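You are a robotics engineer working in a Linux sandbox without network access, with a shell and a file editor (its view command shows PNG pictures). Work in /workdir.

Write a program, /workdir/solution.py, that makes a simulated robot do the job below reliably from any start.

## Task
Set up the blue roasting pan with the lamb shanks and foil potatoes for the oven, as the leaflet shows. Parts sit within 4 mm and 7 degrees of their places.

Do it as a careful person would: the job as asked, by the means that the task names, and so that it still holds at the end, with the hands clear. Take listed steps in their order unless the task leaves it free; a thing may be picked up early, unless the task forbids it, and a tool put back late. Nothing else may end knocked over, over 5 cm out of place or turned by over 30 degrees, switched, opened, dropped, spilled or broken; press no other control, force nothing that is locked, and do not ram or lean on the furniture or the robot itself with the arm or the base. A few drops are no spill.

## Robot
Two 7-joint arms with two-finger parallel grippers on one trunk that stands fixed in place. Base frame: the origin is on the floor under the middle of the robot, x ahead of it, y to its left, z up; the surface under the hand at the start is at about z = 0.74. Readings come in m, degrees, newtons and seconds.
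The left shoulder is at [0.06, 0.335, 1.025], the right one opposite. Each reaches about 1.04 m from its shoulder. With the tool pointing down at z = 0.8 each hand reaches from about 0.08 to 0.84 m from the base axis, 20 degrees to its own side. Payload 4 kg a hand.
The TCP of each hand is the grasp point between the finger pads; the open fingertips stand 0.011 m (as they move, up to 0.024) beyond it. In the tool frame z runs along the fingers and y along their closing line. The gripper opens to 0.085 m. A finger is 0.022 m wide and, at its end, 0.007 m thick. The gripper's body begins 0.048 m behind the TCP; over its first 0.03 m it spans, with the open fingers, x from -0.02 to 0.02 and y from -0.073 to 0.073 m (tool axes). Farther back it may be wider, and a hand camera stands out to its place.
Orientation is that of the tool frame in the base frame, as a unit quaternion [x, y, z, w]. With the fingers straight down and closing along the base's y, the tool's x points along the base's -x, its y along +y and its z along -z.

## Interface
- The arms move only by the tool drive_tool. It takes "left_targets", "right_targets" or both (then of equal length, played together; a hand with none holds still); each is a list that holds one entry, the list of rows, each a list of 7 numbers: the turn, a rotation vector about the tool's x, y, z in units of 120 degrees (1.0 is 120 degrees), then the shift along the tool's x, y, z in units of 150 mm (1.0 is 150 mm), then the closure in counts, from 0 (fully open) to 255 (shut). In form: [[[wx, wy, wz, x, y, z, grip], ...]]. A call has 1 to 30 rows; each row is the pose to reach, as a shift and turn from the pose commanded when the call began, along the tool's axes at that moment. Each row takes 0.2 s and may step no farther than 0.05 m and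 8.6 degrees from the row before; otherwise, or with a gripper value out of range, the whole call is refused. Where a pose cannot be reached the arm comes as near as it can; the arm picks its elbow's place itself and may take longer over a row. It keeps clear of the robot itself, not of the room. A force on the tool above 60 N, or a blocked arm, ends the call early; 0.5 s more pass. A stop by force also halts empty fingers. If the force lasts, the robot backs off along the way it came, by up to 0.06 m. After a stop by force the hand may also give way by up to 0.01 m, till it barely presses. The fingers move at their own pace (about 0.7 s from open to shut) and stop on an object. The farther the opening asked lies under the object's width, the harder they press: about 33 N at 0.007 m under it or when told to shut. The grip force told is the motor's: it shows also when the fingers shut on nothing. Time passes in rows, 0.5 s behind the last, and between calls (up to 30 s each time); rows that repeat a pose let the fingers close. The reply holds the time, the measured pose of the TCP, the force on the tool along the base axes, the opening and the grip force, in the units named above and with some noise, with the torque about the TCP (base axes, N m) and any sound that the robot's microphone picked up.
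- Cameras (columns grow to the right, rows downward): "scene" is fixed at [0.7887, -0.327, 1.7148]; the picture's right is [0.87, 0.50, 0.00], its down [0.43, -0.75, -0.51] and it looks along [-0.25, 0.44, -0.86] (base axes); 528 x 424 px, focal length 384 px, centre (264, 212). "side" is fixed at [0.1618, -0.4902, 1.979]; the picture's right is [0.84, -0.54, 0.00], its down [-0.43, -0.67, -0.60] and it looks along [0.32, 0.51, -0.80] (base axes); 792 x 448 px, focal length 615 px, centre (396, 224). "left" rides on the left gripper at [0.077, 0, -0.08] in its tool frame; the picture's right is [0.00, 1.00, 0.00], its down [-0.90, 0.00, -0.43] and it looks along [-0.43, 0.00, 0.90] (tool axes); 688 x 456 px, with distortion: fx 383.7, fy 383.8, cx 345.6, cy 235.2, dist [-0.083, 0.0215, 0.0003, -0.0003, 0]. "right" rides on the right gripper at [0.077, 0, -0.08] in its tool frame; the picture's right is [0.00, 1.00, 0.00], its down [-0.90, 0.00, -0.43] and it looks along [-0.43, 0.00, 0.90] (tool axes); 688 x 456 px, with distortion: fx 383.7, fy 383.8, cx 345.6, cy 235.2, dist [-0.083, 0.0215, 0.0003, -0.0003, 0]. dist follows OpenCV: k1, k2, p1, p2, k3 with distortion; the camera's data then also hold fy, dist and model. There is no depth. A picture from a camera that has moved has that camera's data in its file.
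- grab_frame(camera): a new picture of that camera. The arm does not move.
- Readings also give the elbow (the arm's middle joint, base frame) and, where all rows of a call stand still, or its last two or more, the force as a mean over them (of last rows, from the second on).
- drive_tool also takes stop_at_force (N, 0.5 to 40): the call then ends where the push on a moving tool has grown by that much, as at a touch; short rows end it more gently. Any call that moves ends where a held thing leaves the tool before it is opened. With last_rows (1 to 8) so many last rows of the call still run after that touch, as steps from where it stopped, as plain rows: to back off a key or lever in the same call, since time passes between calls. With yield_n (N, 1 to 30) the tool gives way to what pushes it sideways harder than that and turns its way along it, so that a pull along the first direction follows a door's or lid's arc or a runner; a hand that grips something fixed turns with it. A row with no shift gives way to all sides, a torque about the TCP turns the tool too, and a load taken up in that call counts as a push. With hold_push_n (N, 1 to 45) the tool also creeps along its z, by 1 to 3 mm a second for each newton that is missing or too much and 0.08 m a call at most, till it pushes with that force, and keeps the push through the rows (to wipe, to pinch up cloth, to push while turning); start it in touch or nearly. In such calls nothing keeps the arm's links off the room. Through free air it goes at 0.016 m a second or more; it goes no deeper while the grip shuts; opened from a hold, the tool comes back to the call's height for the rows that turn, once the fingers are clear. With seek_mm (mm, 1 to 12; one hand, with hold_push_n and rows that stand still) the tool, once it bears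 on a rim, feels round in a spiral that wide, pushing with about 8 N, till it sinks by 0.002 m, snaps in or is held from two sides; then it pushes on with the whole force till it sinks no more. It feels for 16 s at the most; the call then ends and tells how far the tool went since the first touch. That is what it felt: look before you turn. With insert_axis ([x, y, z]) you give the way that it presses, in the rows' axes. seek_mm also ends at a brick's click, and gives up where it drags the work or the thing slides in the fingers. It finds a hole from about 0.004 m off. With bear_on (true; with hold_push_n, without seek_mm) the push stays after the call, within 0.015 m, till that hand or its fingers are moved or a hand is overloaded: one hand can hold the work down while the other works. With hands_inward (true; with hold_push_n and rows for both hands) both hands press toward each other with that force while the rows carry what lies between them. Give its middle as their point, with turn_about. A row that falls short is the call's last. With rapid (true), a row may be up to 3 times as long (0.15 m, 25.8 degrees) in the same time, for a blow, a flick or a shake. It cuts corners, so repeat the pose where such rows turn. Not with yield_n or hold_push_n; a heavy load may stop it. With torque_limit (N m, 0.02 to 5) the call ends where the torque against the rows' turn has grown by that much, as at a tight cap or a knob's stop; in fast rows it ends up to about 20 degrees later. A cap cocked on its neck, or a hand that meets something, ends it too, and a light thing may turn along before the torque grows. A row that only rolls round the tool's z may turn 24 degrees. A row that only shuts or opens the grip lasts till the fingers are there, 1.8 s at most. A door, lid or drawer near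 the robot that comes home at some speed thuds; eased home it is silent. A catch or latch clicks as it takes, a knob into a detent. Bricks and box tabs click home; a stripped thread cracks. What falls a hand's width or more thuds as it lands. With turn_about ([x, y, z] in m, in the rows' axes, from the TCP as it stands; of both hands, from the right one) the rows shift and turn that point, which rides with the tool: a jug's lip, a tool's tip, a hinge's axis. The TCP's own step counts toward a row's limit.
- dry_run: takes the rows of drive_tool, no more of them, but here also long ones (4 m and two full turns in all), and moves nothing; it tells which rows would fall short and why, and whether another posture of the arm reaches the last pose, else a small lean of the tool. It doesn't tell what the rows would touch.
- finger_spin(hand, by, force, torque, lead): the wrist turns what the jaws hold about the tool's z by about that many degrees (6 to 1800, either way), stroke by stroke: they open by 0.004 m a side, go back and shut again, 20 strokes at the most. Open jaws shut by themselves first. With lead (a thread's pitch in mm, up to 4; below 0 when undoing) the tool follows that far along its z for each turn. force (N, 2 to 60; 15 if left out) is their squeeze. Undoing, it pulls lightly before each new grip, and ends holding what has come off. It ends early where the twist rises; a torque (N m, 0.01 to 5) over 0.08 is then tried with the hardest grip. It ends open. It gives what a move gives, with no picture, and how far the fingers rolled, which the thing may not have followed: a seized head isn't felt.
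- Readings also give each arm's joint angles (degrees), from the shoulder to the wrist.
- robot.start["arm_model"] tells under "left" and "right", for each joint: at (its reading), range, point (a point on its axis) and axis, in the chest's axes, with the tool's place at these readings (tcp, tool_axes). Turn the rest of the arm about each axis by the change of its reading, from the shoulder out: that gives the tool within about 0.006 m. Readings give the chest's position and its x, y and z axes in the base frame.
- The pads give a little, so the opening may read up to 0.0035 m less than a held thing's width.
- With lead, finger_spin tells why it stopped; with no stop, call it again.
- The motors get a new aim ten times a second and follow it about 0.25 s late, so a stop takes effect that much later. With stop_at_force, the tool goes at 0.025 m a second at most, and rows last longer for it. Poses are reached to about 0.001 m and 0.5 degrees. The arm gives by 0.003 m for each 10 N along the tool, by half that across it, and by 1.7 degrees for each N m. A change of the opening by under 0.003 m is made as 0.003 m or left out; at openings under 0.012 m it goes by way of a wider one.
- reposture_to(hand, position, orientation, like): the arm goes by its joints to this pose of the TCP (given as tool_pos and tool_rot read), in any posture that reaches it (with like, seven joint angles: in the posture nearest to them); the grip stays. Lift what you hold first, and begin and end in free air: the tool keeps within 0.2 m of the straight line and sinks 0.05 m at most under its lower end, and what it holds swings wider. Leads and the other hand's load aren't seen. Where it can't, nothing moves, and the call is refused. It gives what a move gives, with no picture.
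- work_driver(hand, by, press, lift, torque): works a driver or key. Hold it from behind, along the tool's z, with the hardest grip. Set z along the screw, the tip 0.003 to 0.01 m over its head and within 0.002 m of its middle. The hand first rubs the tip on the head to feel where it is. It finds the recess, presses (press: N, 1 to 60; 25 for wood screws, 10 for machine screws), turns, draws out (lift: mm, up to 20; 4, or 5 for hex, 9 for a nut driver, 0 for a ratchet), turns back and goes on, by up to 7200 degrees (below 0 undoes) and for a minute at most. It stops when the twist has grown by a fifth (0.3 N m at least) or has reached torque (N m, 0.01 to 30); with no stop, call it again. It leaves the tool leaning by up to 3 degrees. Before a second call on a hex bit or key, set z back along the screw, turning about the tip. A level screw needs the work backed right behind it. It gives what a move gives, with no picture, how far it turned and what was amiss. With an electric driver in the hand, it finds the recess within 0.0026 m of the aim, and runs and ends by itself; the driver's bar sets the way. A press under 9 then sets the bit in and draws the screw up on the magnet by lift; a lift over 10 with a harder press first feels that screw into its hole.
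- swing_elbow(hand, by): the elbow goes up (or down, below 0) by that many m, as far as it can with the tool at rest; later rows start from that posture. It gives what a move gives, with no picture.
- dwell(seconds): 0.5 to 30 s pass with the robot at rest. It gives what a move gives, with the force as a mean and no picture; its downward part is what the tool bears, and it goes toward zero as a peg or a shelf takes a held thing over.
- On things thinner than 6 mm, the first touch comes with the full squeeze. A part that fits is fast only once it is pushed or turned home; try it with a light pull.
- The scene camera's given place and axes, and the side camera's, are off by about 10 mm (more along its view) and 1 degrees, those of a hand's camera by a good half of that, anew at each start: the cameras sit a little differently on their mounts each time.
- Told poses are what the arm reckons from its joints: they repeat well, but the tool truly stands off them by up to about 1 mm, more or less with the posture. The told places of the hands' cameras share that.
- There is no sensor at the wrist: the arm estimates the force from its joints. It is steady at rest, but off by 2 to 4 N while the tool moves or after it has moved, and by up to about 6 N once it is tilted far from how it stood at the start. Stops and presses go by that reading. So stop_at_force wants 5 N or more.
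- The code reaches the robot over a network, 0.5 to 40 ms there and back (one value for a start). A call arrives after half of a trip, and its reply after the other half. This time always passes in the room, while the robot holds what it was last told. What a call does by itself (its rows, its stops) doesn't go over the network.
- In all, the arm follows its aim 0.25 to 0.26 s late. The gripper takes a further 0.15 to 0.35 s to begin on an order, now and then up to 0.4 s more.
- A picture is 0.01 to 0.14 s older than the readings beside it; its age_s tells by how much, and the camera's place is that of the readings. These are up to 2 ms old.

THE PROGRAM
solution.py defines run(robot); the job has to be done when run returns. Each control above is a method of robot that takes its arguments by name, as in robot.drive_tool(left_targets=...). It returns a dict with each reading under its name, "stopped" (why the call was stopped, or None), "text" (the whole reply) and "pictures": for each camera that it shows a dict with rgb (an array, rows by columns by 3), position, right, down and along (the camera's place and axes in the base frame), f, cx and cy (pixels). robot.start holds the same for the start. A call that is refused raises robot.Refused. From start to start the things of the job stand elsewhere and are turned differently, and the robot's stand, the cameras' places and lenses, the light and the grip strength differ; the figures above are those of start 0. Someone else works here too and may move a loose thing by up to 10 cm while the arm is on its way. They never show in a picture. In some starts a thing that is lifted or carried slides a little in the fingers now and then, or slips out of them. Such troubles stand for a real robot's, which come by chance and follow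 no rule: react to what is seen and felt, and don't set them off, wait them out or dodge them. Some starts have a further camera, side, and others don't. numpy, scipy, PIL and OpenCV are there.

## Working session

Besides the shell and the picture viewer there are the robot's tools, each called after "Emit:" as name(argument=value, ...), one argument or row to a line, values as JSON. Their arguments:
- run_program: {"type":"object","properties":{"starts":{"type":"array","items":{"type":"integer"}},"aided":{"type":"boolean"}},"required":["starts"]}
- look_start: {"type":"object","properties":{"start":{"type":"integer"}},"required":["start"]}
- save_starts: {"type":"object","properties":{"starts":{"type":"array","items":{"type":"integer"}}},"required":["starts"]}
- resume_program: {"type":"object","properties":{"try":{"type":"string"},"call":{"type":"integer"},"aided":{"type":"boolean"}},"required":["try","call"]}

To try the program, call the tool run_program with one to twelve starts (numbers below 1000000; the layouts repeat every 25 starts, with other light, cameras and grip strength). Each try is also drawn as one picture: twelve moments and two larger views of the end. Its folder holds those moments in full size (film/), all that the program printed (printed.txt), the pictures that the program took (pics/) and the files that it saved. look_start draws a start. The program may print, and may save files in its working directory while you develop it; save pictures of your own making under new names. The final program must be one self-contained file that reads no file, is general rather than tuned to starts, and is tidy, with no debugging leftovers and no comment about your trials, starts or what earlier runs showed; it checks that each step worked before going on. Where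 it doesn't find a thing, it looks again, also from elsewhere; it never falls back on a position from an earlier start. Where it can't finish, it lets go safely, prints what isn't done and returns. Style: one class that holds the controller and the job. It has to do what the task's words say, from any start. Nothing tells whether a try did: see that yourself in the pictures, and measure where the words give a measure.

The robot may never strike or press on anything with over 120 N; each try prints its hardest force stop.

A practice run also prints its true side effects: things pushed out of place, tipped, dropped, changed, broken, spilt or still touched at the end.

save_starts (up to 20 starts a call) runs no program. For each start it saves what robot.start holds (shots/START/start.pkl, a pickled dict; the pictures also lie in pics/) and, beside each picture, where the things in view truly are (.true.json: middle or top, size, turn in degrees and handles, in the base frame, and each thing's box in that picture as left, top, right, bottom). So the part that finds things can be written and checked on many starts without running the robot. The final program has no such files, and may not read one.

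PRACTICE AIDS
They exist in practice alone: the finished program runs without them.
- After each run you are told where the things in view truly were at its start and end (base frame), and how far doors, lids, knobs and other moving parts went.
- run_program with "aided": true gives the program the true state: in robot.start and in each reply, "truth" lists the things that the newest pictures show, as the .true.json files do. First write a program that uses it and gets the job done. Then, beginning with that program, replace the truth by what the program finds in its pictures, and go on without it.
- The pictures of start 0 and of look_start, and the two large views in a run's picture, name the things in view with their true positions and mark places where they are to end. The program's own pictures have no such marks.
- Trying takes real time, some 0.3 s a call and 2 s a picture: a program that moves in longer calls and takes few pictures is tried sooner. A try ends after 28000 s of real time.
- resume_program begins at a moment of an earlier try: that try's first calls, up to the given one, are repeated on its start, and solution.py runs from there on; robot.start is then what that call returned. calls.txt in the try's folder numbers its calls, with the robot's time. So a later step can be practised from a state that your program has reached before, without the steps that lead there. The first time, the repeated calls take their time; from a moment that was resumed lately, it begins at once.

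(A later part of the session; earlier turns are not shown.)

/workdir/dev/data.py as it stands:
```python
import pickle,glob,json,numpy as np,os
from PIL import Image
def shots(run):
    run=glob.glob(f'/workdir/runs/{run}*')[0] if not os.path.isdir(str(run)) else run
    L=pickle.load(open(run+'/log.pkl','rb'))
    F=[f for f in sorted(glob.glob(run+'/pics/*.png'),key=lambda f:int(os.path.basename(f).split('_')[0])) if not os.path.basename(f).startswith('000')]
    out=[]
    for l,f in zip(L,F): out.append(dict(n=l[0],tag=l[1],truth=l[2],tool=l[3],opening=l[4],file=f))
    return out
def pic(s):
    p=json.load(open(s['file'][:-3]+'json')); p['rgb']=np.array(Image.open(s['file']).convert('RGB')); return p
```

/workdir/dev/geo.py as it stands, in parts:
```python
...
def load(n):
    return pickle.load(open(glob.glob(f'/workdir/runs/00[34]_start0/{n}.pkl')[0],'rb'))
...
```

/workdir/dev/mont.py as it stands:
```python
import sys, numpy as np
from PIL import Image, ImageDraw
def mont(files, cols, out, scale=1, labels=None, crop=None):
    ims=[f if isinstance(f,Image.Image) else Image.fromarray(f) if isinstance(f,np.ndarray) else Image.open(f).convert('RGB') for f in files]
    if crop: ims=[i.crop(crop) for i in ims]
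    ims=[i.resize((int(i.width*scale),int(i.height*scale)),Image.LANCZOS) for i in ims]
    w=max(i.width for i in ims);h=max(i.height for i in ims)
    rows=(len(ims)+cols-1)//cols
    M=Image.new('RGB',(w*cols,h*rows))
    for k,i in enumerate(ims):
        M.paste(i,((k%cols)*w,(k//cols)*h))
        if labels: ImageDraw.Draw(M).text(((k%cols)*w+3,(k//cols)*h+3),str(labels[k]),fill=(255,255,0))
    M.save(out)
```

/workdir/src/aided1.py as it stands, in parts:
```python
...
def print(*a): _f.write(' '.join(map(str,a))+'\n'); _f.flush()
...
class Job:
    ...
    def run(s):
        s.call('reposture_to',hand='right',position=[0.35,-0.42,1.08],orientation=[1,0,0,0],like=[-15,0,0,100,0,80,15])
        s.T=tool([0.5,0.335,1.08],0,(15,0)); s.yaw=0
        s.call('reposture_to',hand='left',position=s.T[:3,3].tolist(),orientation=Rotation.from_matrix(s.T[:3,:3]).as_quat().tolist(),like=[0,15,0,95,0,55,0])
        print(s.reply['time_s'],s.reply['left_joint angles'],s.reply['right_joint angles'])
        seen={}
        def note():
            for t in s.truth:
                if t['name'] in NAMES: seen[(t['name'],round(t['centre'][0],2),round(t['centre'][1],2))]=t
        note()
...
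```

View /workdir/view/a.png

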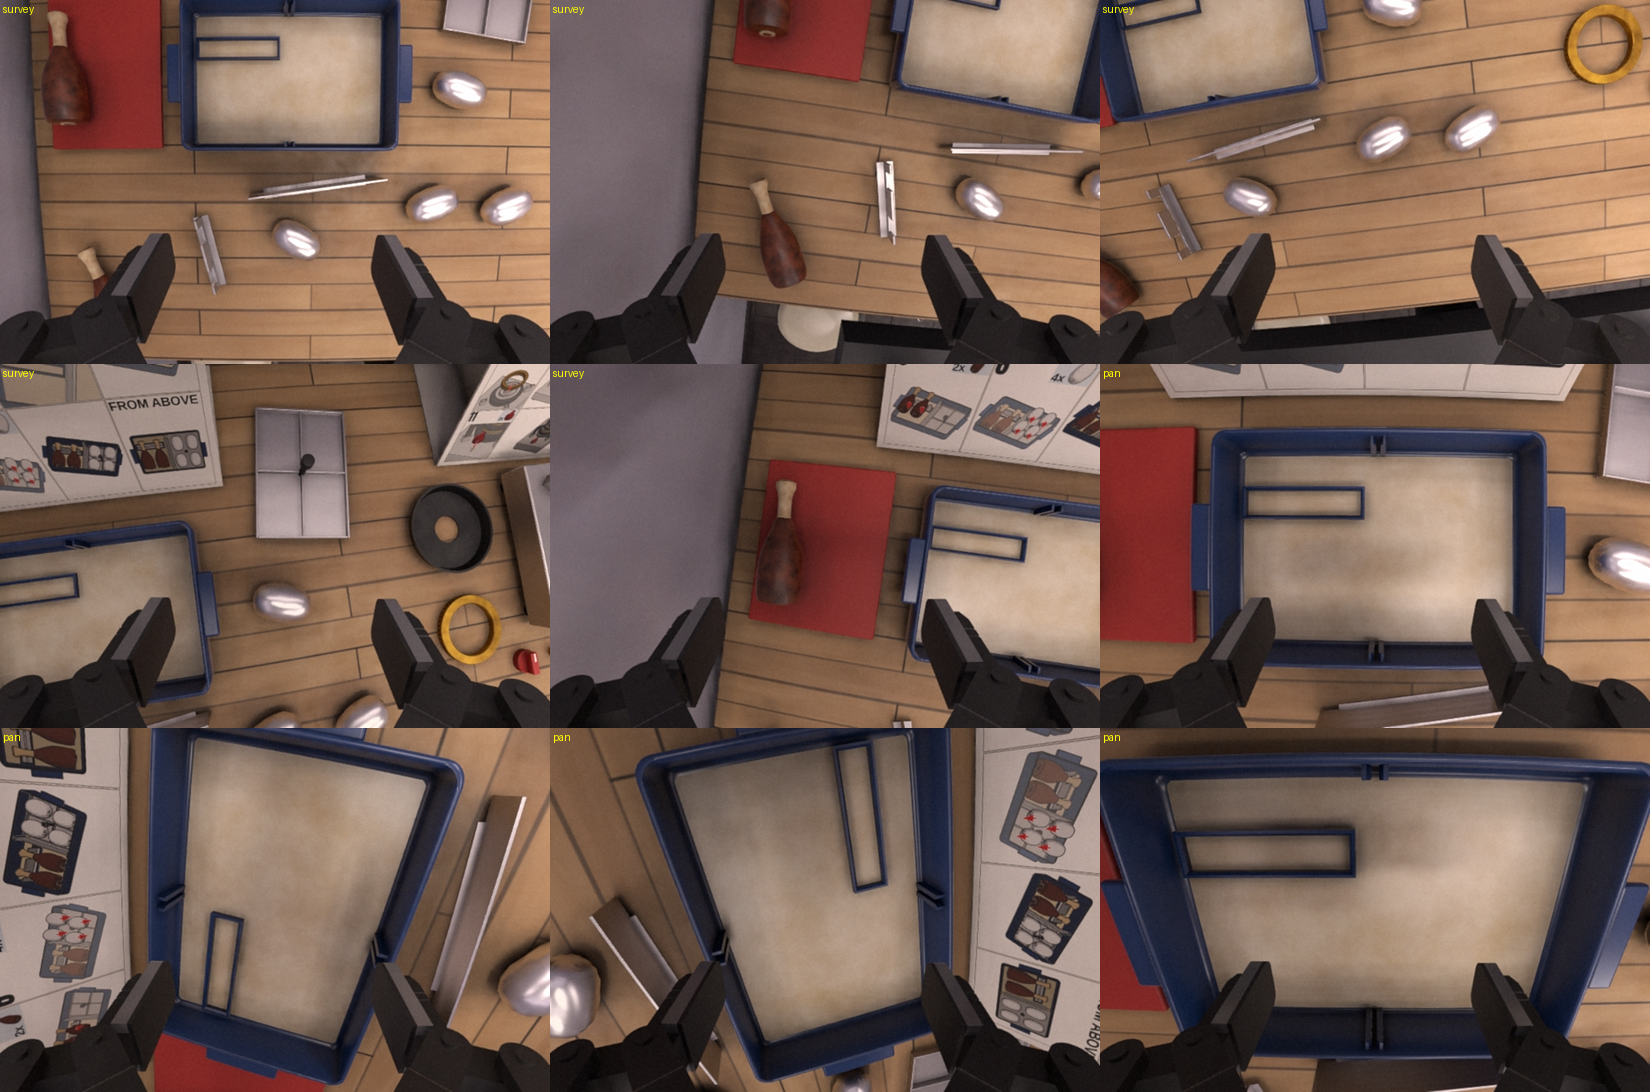

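View /workdir/view/b.png

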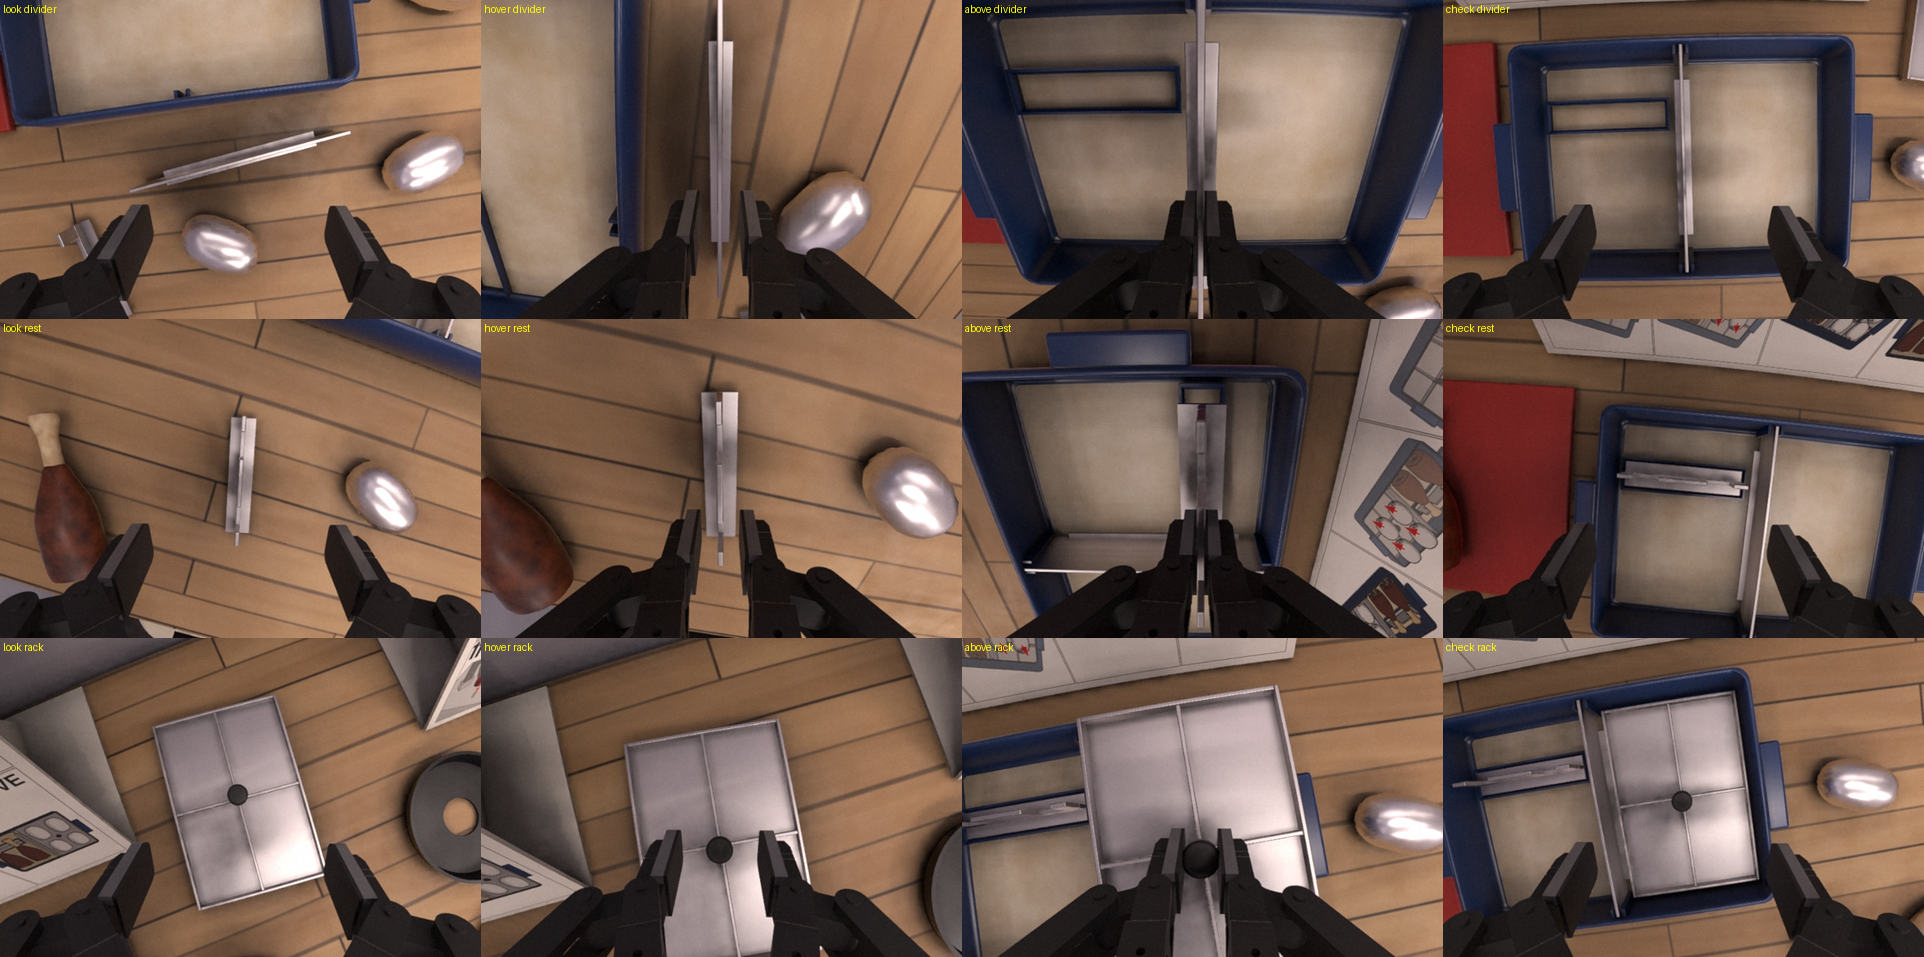

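View /workdir/view/c.png

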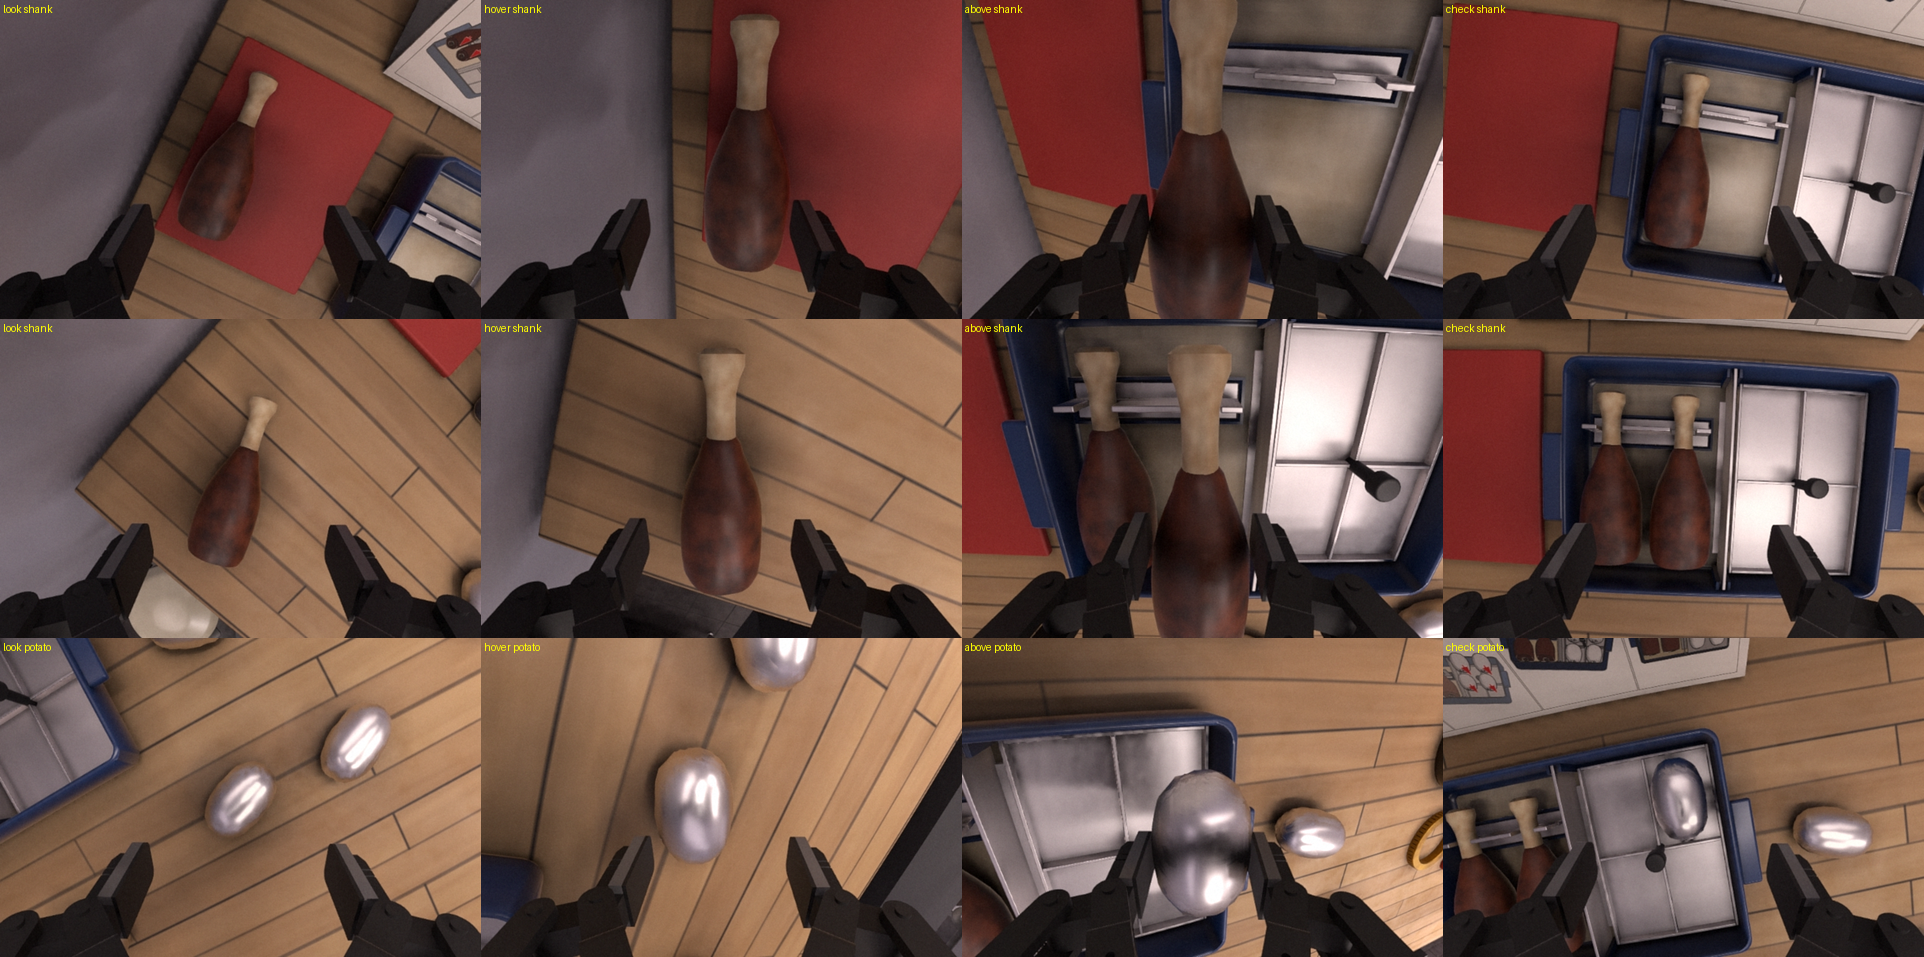

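```bash
cd /workdir; python3 -c "
import sys; sys.path.insert(0,'dev')
from data import *; from mont import mont
from PIL import Image
S=shots('008_start3')
g=lambda i,b:Image.fromarray(np.clip(np.array(Image.open(S[i]['file']).convert('RGB').crop(b))*1.5,0,255).astype('uint8'))
mont([g(8,(0,20,340,240)),g(7,(100,20,440,240)),g(6,(60,200,400,420)),g(5,(110,70,450,290))],2,'view/a.png',2.6)
"
python3 - <<'E'
import sys; sys.path.insert(0,'/workdir/dev')
import json,glob
import numpy as np
seen={}
for i in range(25):
    T={}
    for f in glob.glob(f'/workdir/shots/{i}/pics/*.true.json'):
        d=json.load(open(f)); d=d['things'] if isinstance(d,dict) else d
        for t in d: T[(t['name'],tuple(t['centre']))]=t
    pan=[t for t in T.values() if t['name']=='blue roasting pan']
    if not pan: print(i,'no pan'); continue
    py=pan[0]['centre'][1]
    print(i,pan[0]['centre'],[(round(t['centre'][0],2),round(py+.419-t['centre'][1],3),t['centre'][2],t['yaw'],t['tilt']) for t in T.values() if t['name']=='lamb shank'])
E
```

```text
0 [0.68, 0.315, 0.766] [(0.71, 0.041, 0.779, 15.0, 0), (0.7, 0.169, 0.779, -2.0, 0)]
1 [0.73, 0.315, 0.766] [(0.78, 0.088, 0.779, -19.0, 0), (0.44, 0.197, 0.769, 73.0, 0)]
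2 [0.68, 0.415, 0.766] [(0.69, 0.091, 0.779, 4.0, 0), (0.42, 0.259, 0.769, 141.0, 0)]
3 [0.68, 0.315, 0.766] [(0.69, 0.091, 0.779, 4.0, 0), (0.35, 0.136, 0.769, 24.0, 0)]
4 [0.68, 0.365, 0.766] [(0.69, 0.091, 0.779, 4.0, 0), (0.73, 0.173, 0.779, 2.0, 0)]
5 no pan
6 [0.68, 0.365, 0.766] [(0.59, 0.076, 0.779, -174.0, 0), (0.36, 0.209, 0.769, -152.0, 0)]
7 [0.68, 0.415, 0.766] [(0.45, 0.062, 0.769, 151.0, 0), (0.69, 0.183, 0.779, -3.0, 0)]
8 no pan
9 [0.68, 0.465, 0.766] [(0.63, 0.028, 0.771, 178.0, 35), (0.69, 0.184, 0.779, -3.0, 0)]
10 [0.68, 0.365, 0.766] [(0.69, 0.091, 0.779, 4.0, 0), (0.69, 0.183, 0.779, -3.0, 0)]
11 no pan
12 [0.68, 0.415, 0.766] [(0.67, 0.051, 0.779, 177.0, 0), (0.68, 0.166, 0.779, -5.0, 0)]
13 [0.68, 0.315, 0.766] [(0.67, 0.057, 0.779, 2.0, 0), (0.7, 0.169, 0.779, 0.0, 0)]
14 no pan
15 [0.68, 0.365, 0.766] [(0.73, 0.09, 0.779, -14.0, 0), (0.69, 0.183, 0.779, -3.0, 0)]
16 [0.68, 0.365, 0.766] [(0.75, 0.029, 0.77, 0.0, 44), (0.41, 0.307, 0.769, -6.0, 0)]
17 [0.68, 0.365, 0.766] [(0.79, 0.09, 0.779, 13.0, 0), (0.69, 0.183, 0.779, -3.0, 0)]
18 [0.68, 0.315, 0.766] [(0.7, 0.075, 0.779, 2.0, 0), (0.7, 0.167, 0.779, -5.0, 0)]
19 no pan
20 [0.68, 0.315, 0.766] [(0.67, 0.062, 0.779, -13.0, 0), (0.69, 0.183, 0.779, -3.0, 0)]
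21 [0.68, 0.365, 0.766] [(0.36, 0.122, 0.769, -28.0, 0), (0.69, 0.183, 0.779, -3.0, 0)]
22 no pan
23 [0.73, 0.315, 0.766] [(0.51, 0.197, 0.769, -177.0, 0), (0.68, 0.062, 0.779, -5.0, 0)]
24 no pan
```

View /workdir/view/a.png

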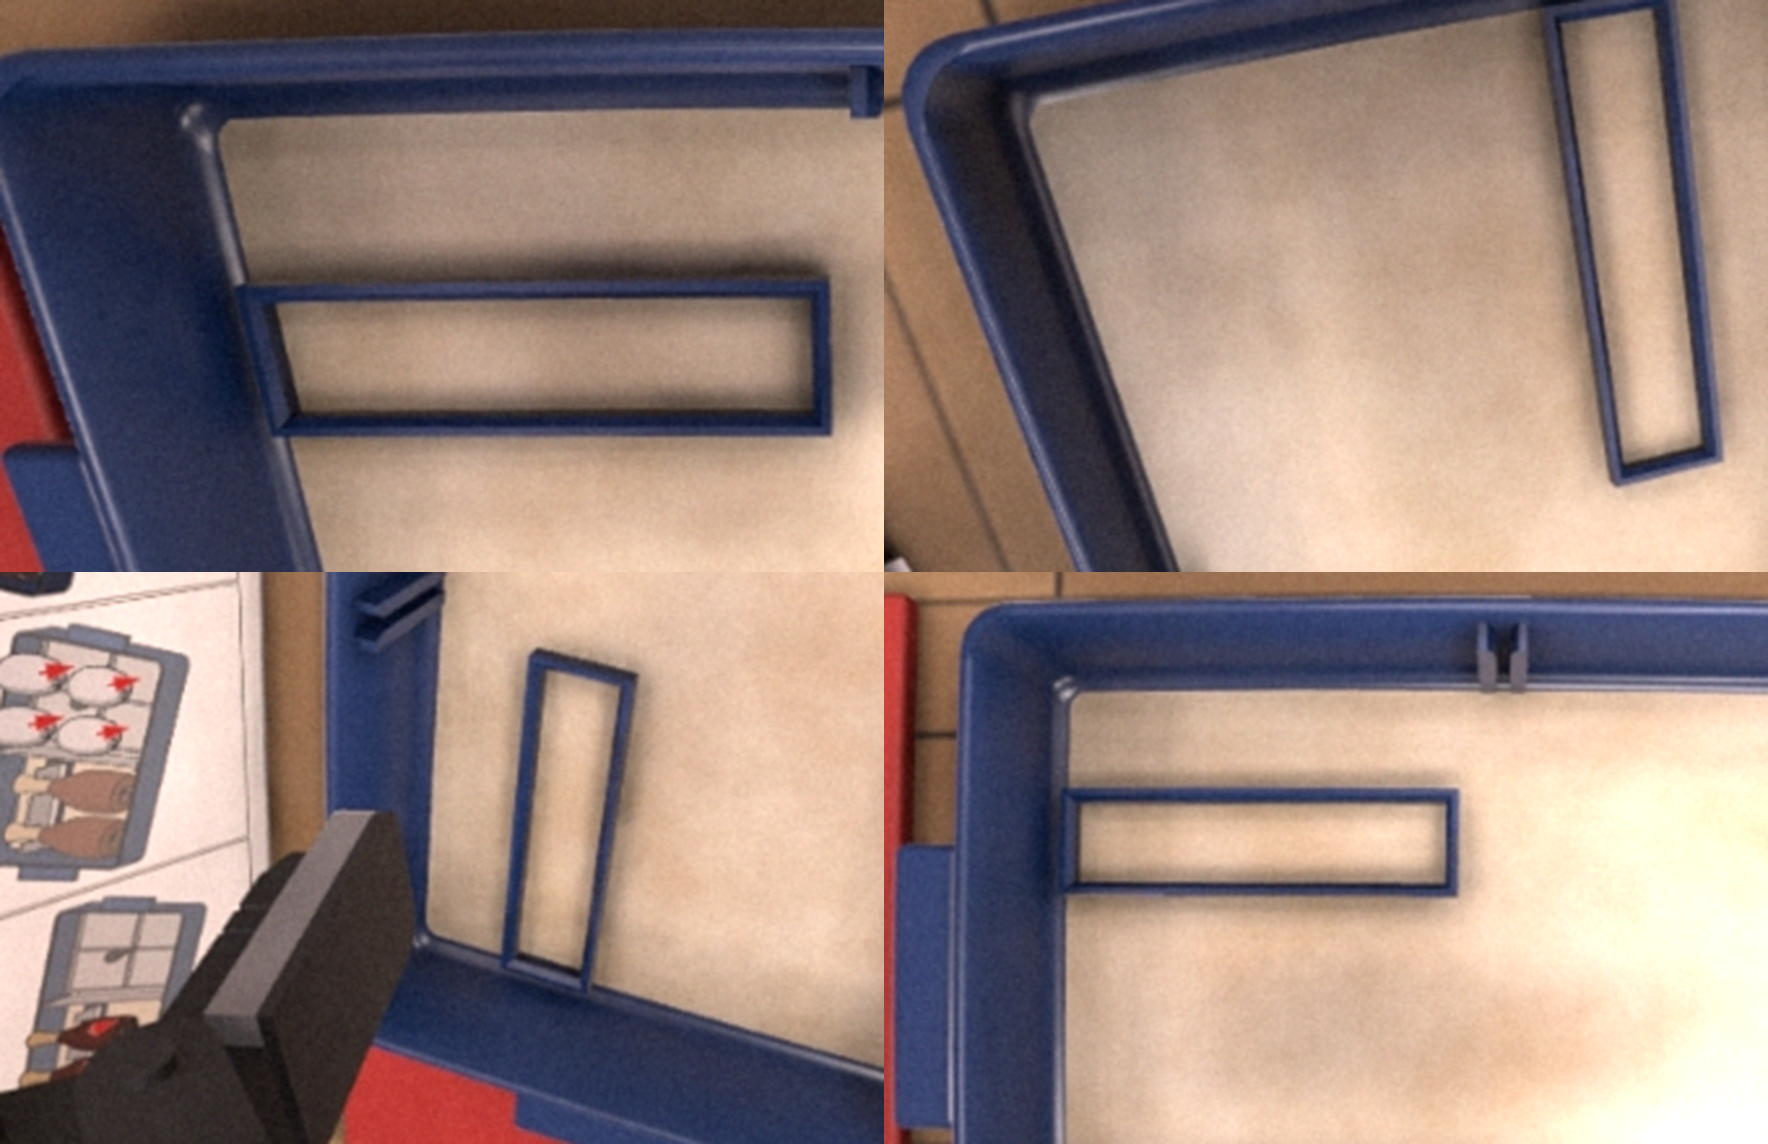

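```bash
cd /workdir; cat > src/p1_geometry.py <<'E'
"""Sets up the roasting pan as the leaflet shows: divider, bone rest, rack, two shanks, four potatoes.

The left arm does the work and measures with its hand camera, which it first calibrates on the pan.
Every thing is modelled as a few convex solids. These serve to fit its outline in the pictures, to
tell what it hides, and to keep the hand clear of it. Lengths are in metres and angles in degrees;
the shapes are written in millimetres.
"""
import itertools
import math
from types import SimpleNamespace as Record

import cv2
import numpy as np
from scipy.spatial import ConvexHull
from scipy.spatial.transform import Rotation

MM = 0.001
TABLE = 0.74
PAN_FLOOR = 5 * MM
BOARD = 10 * MM
SHOULDER = np.array([0.06, 0.335, 1.025])
WRIST = 0.3095
REACH = (0.3, 0.722)
OPEN = 0.0855
DOWN = np.diag([1.0, -1.0, -1.0, 1.0])
LENS = np.array([0.077, 0.0, -0.08])
GAZE = np.array([-0.43, 0.0, 0.903])

inverse = np.linalg.inv
norm = np.linalg.norm


# ---------------------------------------------------------------- geometry

def frame(position=(0, 0, 0), yaw=0.0, pitch=0.0, roll=0.0):
    pose = np.eye(4)
    pose[:3, :3] = Rotation.from_euler("ZYX", [yaw, pitch, roll], degrees=True).as_matrix()
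    pose[:3, 3] = position
    return pose


def apply(pose, points):
    return np.asarray(points) @ pose[:3, :3].T + pose[:3, 3]


def moved_to(pose, position):
    pose = pose.copy()
    pose[:3, 3] = position
    return pose


def shifted(pose, shift):
    return moved_to(pose, pose[:3, 3] + shift)


def raised(pose, height):
    return shifted(pose, [0, 0, height])


def nudged(pose, change):
    """The pose shifted along the base axes, turned about the vertical, then pitched and rolled."""
    turn = frame(yaw=change[3]) @ pose @ frame(pitch=change[4], roll=change[5])
    return moved_to(turn, pose[:3, 3] + change[:3])


def wrap(angle, period=360.0):
    return (angle + period / 2) % period - period / 2


def heading(vector):
    return math.degrees(math.atan2(vector[1], vector[0]))


def towards(angle):
    return np.array([math.cos(math.radians(angle)), math.sin(math.radians(angle)), 0.0])


def between(first, second):
    return math.degrees(math.acos(np.clip(first @ second, -1, 1)))


def solid(vertices):
    """A convex solid, with its corners and its bounding planes."""
    hull = ConvexHull(np.asarray(vertices, float) * MM)
    corners = hull.points[hull.vertices]
    planes = np.unique(hull.equations.round(6), axis=0)
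    middle = corners.mean(axis=0)
    return Record(corners=corners, planes=planes, middle=middle, radius=norm(corners - middle, axis=1).max())


def box(xs, ys, zs):
    return solid(list(itertools.product(xs, ys, zs)))


def lathe(profile, squash=1.0, sides=24):
    """A solid turned about x from (x, radius) pairs."""
    angles = np.arange(sides) * 2 * math.pi / sides
    return solid([(x, r * math.cos(a), squash * r * math.sin(a)) for x, r in profile for a in angles])


def placed(pose, solids):
    result = []
    for piece in solids:
        normals = piece.planes[:, :3] @ pose[:3, :3].T
        planes = np.c_[normals, piece.planes[:, 3] - normals @ pose[:3, 3]]
        result.append(Record(corners=apply(pose, piece.corners), planes=planes,
                             middle=apply(pose, piece.middle), radius=piece.radius))
    return result


def gap(points, solids, enough=0.03):
    """The least distance from the points to the solids, below zero where they overlap."""
    least = enough
    for piece in solids:
        near = points[norm(points - piece.middle, axis=1) < piece.radius + enough]
        if len(near):
            least = min(least, (near @ piece.planes[:, :3].T + piece.planes[:, 3]).max(axis=1).min())
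    return least


def hidden(points, eye, solids, swell=-0.4 * MM):
    """Which of the points are hidden from the eye by solids that are swollen by so much."""
    result = np.zeros(len(points), bool)
    for piece in solids:
        here = points @ piece.planes[:, :3].T + piece.planes[:, 3] - swell
        slope = piece.planes[:, :3] @ eye + piece.planes[:, 3] - swell - here
        crossing = -here / np.where(np.abs(slope) < 1e-12, 1e-12, slope)
        enters = np.where(slope <= -1e-12, crossing, 0).max(axis=1, initial=0)
        leaves = np.where(slope > -1e-12, crossing, 1).min(axis=1, initial=1)
        result |= enters < leaves
    return result


def fingertip(opening):
    """How far the fingertips stand beyond the TCP."""
    return math.sqrt(0.05715 ** 2 - (opening / 2 - 0.0055) ** 2) - 0.0329
E
cat > src/p2_shapes.py <<'E'


# ---------------------------------------------------------------- shapes

def finger_solids(opening):
    half, tip = opening / 2 / MM, fingertip(opening) / MM
    pad = [(0, 0), (7.5, 0), (13, 14), (13, 38), (0, 38)]
    link = [(half + 3, tip - 38), (half + 14, tip - 30), (half + 33, tip - 42), (half + 33, tip - 50),
            (70, -78), (70, -90), (5, -90), (5, -70)]
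    solids = []
    for side in (-1, 1):
        solids.append(solid([(x, side * (half + y), tip - z) for x in (-11, 11) for y, z in pad]))
        solids.append(solid([(x, side * y, z) for x in (-19, 19) for y, z in link]))
    return solids


def rounded_rectangle(half_x, half_y, radius, zs):
    angles = np.radians(np.arange(0, 91, 22.5))
    return solid([(sx * (half_x - radius + radius * math.cos(a)), sy * (half_y - radius + radius * math.sin(a)), z)
                  for sx in (-1, 1) for sy in (-1, 1) for a in angles for z in zs])


PAN_LINING = rounded_rectangle(95.5, 139.5, 3, (-0.1, 0))
PAN_BODY = rounded_rectangle(107, 150, 12, (0, 46))
PAN_WALLS = ([box((103 * s, 107 * s), (-150, 150), (-5, 47)) for s in (-1, 1)]
             + [box((-107, 107), (146 * s, 150 * s), (-5, 47)) for s in (-1, 1)])
E
cat > src/p3_vision.py <<'E'


# ---------------------------------------------------------------- pictures

def develop(shot, tool, opening):
    """A picture of the hand camera, with what is needed to measure in it."""
    told = np.eye(4)
    told[:3, :3] = Rotation.from_matrix(np.array([shot["right"], shot["down"], shot["along"]]).T).as_matrix()
    told[:3, 3] = shot["position"]
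    return Record(rgb=cv2.GaussianBlur(np.asarray(shot["rgb"], np.float32), (0, 0), 0.9), told=told, pose=told,
                  focal=np.array([shot["f"], shot.get("fy", shot["f"])]), centre=np.array([shot["cx"], shot["cy"]]),
                  dist=np.array(shot.get("dist", np.zeros(5)), float), fingers=placed(tool, finger_solids(opening)))


def pixels(picture, points):
    """Where points given in the camera's frame lie in the picture."""
    flat = np.clip(points[:, :2] / np.maximum(points[:, 2:], 1e-3), -1.5, 1.5)
    k1, k2, p1, p2, k3 = picture.dist
    x, y = flat.T
    r = x * x + y * y
    gain = 1 + r * (k1 + r * (k2 + r * k3))
    bent = np.c_[x * gain + 2 * p1 * x * y + p2 * (r + 2 * x * x), y * gain + p1 * (r + 2 * y * y) + 2 * p2 * x * y]
    return bent * picture.focal + picture.centre


def within(picture, spots, border=4):
    height, width = picture.rgb.shape[:2]
    return ((spots >= border) & (spots <= [width - 1 - border, height - 1 - border])).all(axis=-1)


def sample(image, spots):
    spots = spots.astype(np.float32)
    return cv2.remap(image, spots[..., 0], spots[..., 1], cv2.INTER_LINEAR, borderMode=cv2.BORDER_REPLICATE)


def outline(piece, to_camera, spacing):
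    """Evenly spaced points on a solid's outline as the camera sees it, and the way the outline runs there."""
    seen = apply(to_camera, piece.corners)
    flat = seen[:, :2] / np.maximum(seen[:, 2:], 1e-3)
    ring = cv2.convexHull(flat.astype(np.float32), returnPoints=False).ravel()
    ring = np.append(ring, ring[0])
    lengths = norm(np.diff(flat[ring], axis=0), axis=1) * seen[ring[1:], 2].clip(0.02)
    ends = np.r_[0, np.cumsum(lengths)]
    count = max(4, int(ends[-1] / spacing))
    marks = (np.arange(count) + 0.5) * ends[-1] / count
    sides = np.searchsorted(ends, marks) - 1
    runs = np.diff(piece.corners[ring], axis=0)[sides]
    points = piece.corners[ring[sides]] + runs * ((marks - ends[sides]) / lengths[sides])[:, None]
    return points, runs / norm(runs, axis=1, keepdims=True)


def edges_across(picture, spots, normals, reach, count=6):
    """The strongest edges along each normal: their offsets in pixels and their weights from 0 to 1."""
    offsets = np.arange(-reach - 2, reach + 3.0)
    line = spots[:, None] + offsets[:, None] * normals[:, None]
    aside = (normals[:, ::-1] * [1, -1])[:, None]
    strip = sum(sample(picture.rgb, line + aside * step) for step in (-2, 0, 2)) / 3
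    change, level = strip[:, 2:] - strip[:, :-2], (strip[:, 2:] + strip[:, :-2]) / 2
    brightness = norm(level, axis=2) + 1e-6
    shading = (change * level).sum(axis=2) / brightness
    size = np.sqrt(shading ** 2 + 9 * np.maximum((change ** 2).sum(axis=2) - shading ** 2, 0))
    before, here, after = size[:, :-2], size[:, 1:-1], size[:, 2:]
    contrast = (here / (brightness[:, 1:-1] + 40)) ** 2
    weights = np.where((here > before) & (here >= after), contrast / (contrast + 0.08 ** 2), 0)
    spot = offsets[2:-2] + (0.5 * (before - after) / np.minimum(before - 2 * here + after, -1e-6)).clip(-1, 1)
    best = np.argsort(-weights, axis=1)[:, :count]
    return np.take_along_axis(spot, best, 1), np.take_along_axis(weights, best, 1)


def fit_outline(pictures, pieces, solids, to_camera, spread, reaches, blockers=(), swell=3 * MM, spacing=4 * MM):
    """Finds the unknowns that lay the outlines of the pieces on the edges in the pictures.

    to_camera(unknowns, picture) leads from the thing's frame to the camera's, spread is how far each
    unknown may be off, and reaches are the search widths of the passes in pixels. The result holds the
    unknowns, how well the edges agree (0 to 1) and the share of the outline that was in view.
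    """
    spread = np.asarray(spread, float)
    free = np.flatnonzero(spread)
    random = np.random.default_rng(0)
    scaled = np.zeros(len(free))
    result = Record(unknowns=0 * spread, match=0.0, share=0.0)

    def unknowns(values):
        full = np.zeros(len(spread))
        full[free] = values * spread[free]
        return full

    for reach in reaches:
        slopes, offsets, weights, total = [], [], [], 0
        for picture in pictures:
            view = to_camera(unknowns(scaled), picture)
            points, runs = map(np.vstack, zip(*(outline(piece, view, spacing) for piece in pieces)))
            showing = ~hidden(points, inverse(view)[:3, 3], solids)
            total += showing.sum()
            spots, world, eye = pixels(picture, apply(view, points)), apply(picture.pose @ view, points), picture.pose[:3, 3]
            showing &= within(picture, spots) & ~hidden(world, eye, picture.fingers, swell) & ~hidden(world, eye, blockers)
            if not showing.any():
                continue
            points, runs, spots = points[showing], runs[showing], spots[showing]
            along = pixels(picture, apply(view, points + runs * MM)) - spots
            normals = along[:, ::-1] * [1, -1] / (norm(along, axis=1, keepdims=True) + 1e-9)
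            moves = [pixels(picture, apply(to_camera(unknowns(scaled + step), picture), points)) - spots
                     for step in 0.01 * np.eye(len(free))]
            slopes.append(100 * np.einsum("knd,nd->nk", moves, normals))
            found = edges_across(picture, spots, normals, reach)
            offsets.append(found[0])
            weights.append(found[1])
        if sum(map(len, slopes)) < 12:
            return Record(unknowns=0 * spread, match=0.0, share=0.0)
        slopes, offsets, weights = np.vstack(slopes), np.vstack(offsets), np.vstack(weights)

        def agreement(steps, width):
            misses = offsets.astype(np.float32) - (steps @ slopes.T).astype(np.float32)[..., None]
            return weights.astype(np.float32) * np.exp(-0.5 * np.minimum((misses / width) ** 2, 30))

        stiffness = np.eye(len(free)) + slopes.T @ slopes / len(slopes) / (0.3 * reach) ** 2 * len(free)
        scatter = np.linalg.cholesky(inverse(stiffness))
        step = np.zeros(len(free))
        for size in (1.2, 0.5, 0.2):
            steps = step + size * np.r_[np.zeros((1, len(free))), random.normal(size=(400, len(free)))] @ scatter.T
            merit = agreement(steps, max(1.2, 0.1 * size * reach)).max(axis=2).mean(axis=1)
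            step = steps[np.argmax(merit - 0.004 * ((scaled + steps) ** 2).sum(axis=1))]
        for width in (2.0, 2.0, 1.5, 1.5, 1.0, 1.0, 1.0):
            pull = agreement(step, width)
            hold = pull.max(axis=1) / 4
            aim = (pull * offsets).sum(axis=1) / (pull.sum(axis=1) + 1e-9)
            step = np.linalg.solve(slopes.T * hold @ slopes + np.eye(len(free)), slopes.T @ (hold * aim) - scaled)
        scaled = scaled + step
        result = Record(unknowns=unknowns(scaled), match=float(agreement(step, 1.5).max(axis=1).mean()),
                        share=len(slopes) / max(total, 1))
    return result
E
cat > dev/lib.py <<'E'
import sys,glob,pickle,time
sys.path.insert(0,'/workdir/dev')
for _f in sorted(glob.glob('/workdir/src/p[1-4]_*.py')): exec(compile(open(_f).read(),_f,'exec'))
from data import shots,pic
from mont import mont
np.set_printoptions(precision=2,suppress=True,linewidth=200)
RUNS=['007_start4']+['008_start%d'%i for i in (1,2,3,7,10,13,14,15,21,22)]
NAMES={'pan divider':('divider',90),'bone rest':('rest',0),'potato rack':('rack',90),'lamb shank':('shank',0),'foil-wrapped potato':('potato',0),'blue roasting pan':('pan',90)}
def S(run): return shots('/workdir/runs/'+run)
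def P(s,mount=np.eye(4)):
    p=develop(pic(s),s['tool'],s['opening']); p.pose=p.told@mount; p.s=s; return p
def truths(s,kind): return [(frame(t['centre'],t['yaw']+NAMES[t['name']][1]),t) for t in s['truth'] if NAMES.get(t['name'],'x')[0]==kind]
def overlay(p,T,pieces,solids=(),im=None,col=(0,255,0),sp=0.003,k=2):
    if im is None: im=cv2.resize(np.clip(pic(p.s)['rgb']*1.2,0,255).astype(np.uint8),None,fx=k,fy=k,interpolation=cv2.INTER_CUBIC)
    V=inverse(p.pose)@T
    for pc in pieces:
        pts,_=outline(pc,V,sp); pts=pts[~hidden(pts,inverse(V)[:3,3],solids)]
        for u in pixels(p,apply(V,pts)):
            if abs(u).max()<5000: cv2.circle(im,tuple(int(round(v)) for v in (u*k+(k-1)/2)),1,col,-1)
    return im
E
cat > dev/t_cal.py <<'E'
from lib import *
out={}
for run in RUNS:
    sh=S(run); pan=[t for s in sh for t in truths(s,'pan')][0][0]; pan=frame([*pan[:2,3],0.745])
    pics=[P(s) for s in sh if s['tag']=='pan']+[P(sh[0])]
    t0=time.time()
    pan0=nudged(pan,[0.004,-0.005,0,1,0,0])
    def tc(u,p): return inverse(p.told@frame(u[6:9],*u[9:]))@nudged(pan0,u[:6])
    sp=[.01,.01,.001,2,0,0,.006,.006,.006,.7,.7,.7]
    r=fit_outline(pics,[PAN_LINING],PAN_WALLS,tc,sp,(30,20,10,5),swell=0.008)
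    u=r.unknowns; print(run,'pan',(nudged(pan0,u[:6])-pan)[:3,3]*1000,round(u[3]+1,2),'mount',u[6:9]*1000,u[9:],round(r.match,2),round(r.share,2),round(time.time()-t0,1))
    out[run]=(frame(u[6:9],*u[9:]),nudged(pan0,u[:6]),pan)
pickle.dump(out,open('/workdir/dev/cal.pkl','wb'))
E
cd dev; python3 t_cal.py
```

```text
007_start4 pan [ 1.92 -0.4   0.08] 0.03 mount [-1.   -3.94  5.94] [-0.19 -0.21  0.03] 0.92 0.81 0.4
008_start1 pan [-2.49  1.76  0.49] -0.39 mount [ 4.85  1.01 -1.17] [ 0.41 -0.46 -0.25] 0.7 0.74 0.3
008_start2 pan [ 1.05  1.   -1.56] 0.25 mount [-2.3   7.36  1.41] [-0.01 -0.26 -0.07] 0.88 0.83 0.3
008_start3 pan [-1.15 -1.63  0.09] 0.18 mount [ 0.7  14.02 -9.3 ] [-0.43  0.1   1.13] 0.72 0.85 0.4
008_start7 pan [-0.43  1.95  2.98] -0.15 mount [-6.86 -1.    1.76] [-0.01 -0.05  0.07] 0.69 0.81 0.3
008_start10 pan [ 0.61 -2.11  0.14] 0.01 mount [-0.23  1.67  0.28] [-0.11 -0.43 -0.44] 0.87 0.81 0.3
008_start13 pan [-0.54  0.82 -0.15] 0.33 mount [ 5.48  4.48 16.15] [-0.01 -0.15 -0.07] 0.84 0.71 0.3
008_start14 pan [1.23 0.75 0.08] 0.61 mount [0.55 1.94 1.15] [-0.35  0.5  -0.25] 0.86 0.74 0.3
008_start15 pan [ 0.5   0.93 -0.54] 0.16 mount [ 6.37  2.28 17.71] [-0.36  0.37 -0.27] 0.92 0.78 0.3
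008_start21 pan [ 0.99 -0.18 -0.63] 0.17 mount [-5.12 -4.66  1.64] [0.14 0.06 0.12] 0.78 0.81 0.3
008_start22 pan [-0.12  1.72 -0.12] -0.76 mount [-0.23  7.67 -4.83] [0.7  0.05 0.76] 0.78 0.76 0.3
```

```bash
cd /workdir/dev; cat ba.py | head -60; cat > t_v.py <<'E'
from lib import *
cal=pickle.load(open('cal.pkl','rb'))
run=sys.argv[1]; m,pan,_=cal[run]; sh=S(run); ims=[]
for s in [s for s in sh if s['tag']=='pan']:
    p=P(s,m); im=overlay(p,pan,[PAN_LINING],PAN_WALLS); overlay(p,pan,[PAN_BODY],im=im,col=(255,255,0)); overlay(p,np.eye(4),p.fingers,im=im,col=(255,0,255),sp=0.001); ims.append(im)
mont(ims,2,'../view/a.png',0.7)
E
python3 t_v.py 008_start1
```

```text
from geo import *
from scipy.optimize import least_squares
import os,itertools
names=[os.path.basename(f)[:-4] for f in sorted(glob.glob('/workdir/runs/00[34]_start0/*.pkl'))]
names=[n for n in names if not n.startswith(('g','lg','rack'))]
V={n:load(n) for n in names}
sift=cv2.SIFT_create(contrastThreshold=0.012)
mask=np.full((456,688),255,np.uint8); mask[315:,:240]=0; mask[315:,485:]=0
F={n:sift.detectAndCompute(cv2.cvtColor(V[n]['rgb'],cv2.COLOR_RGB2GRAY),mask) for n in names}
M=[]
def resid(a,b,ua,ub,c):
    ta,da=rays(V[a],ua,c); tb,db=rays(V[b],ub,c)
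    n=np.cross(da,db); nn=np.linalg.norm(n,axis=1); 
    s=np.einsum('ij,ij->i',np.cross(tb-ta,db),n)/nn**2
    return (n@(tb-ta))/nn, ta+da*s[:,None], nn, s
for a,b in itertools.combinations(names,2):
    if np.linalg.norm(np.array(V[a]['position'])-V[b]['position'])<0.03: continue
    m=cv2.BFMatcher().knnMatch(F[a][1],F[b][1],2); m=[x for x,y in m if x.distance<0.65*y.distance]
    if len(m)<6: continue
    ua=np.array([F[a][0][x.queryIdx].pt for x in m]); ub=np.array([F[b][0][x.trainIdx].pt for x in m])
    r,X,nn,s=resid(a,b,ua,ub,np.zeros(6)); ok=(abs(r)<0.015)&(X[:,2]>0.72)&(X[:,2]<1.0)&(s>0.08)&(nn>0.12)
    if ok.sum()>=6: M.append((a,b,ua[ok][:40],ub[ok][:40]))
print(len(M),sum(len(m[2]) for m in M))
f=lambda c: np.concatenate([resid(*m,c)[0] for m in M])*1000
c=np.zeros(6)
for sc in (3,1,0.3): c=least_squares(f,c,loss='cauchy',f_scale=sc,x_scale=0.01).x; print(c[:3]*1000,np.degrees(c[3:]),np.median(abs(f(c))))
Z=np.concatenate([resid(*m,c)[1][abs(resid(*m,c)[0])<0.0005,2] for m in M]); h,e=np.histogram(Z,np.arange(0.73,0.76,0.001)); print(list(zip(e.round(3),h)))
np.save('/workdir/dev/c0.npy',c)
```

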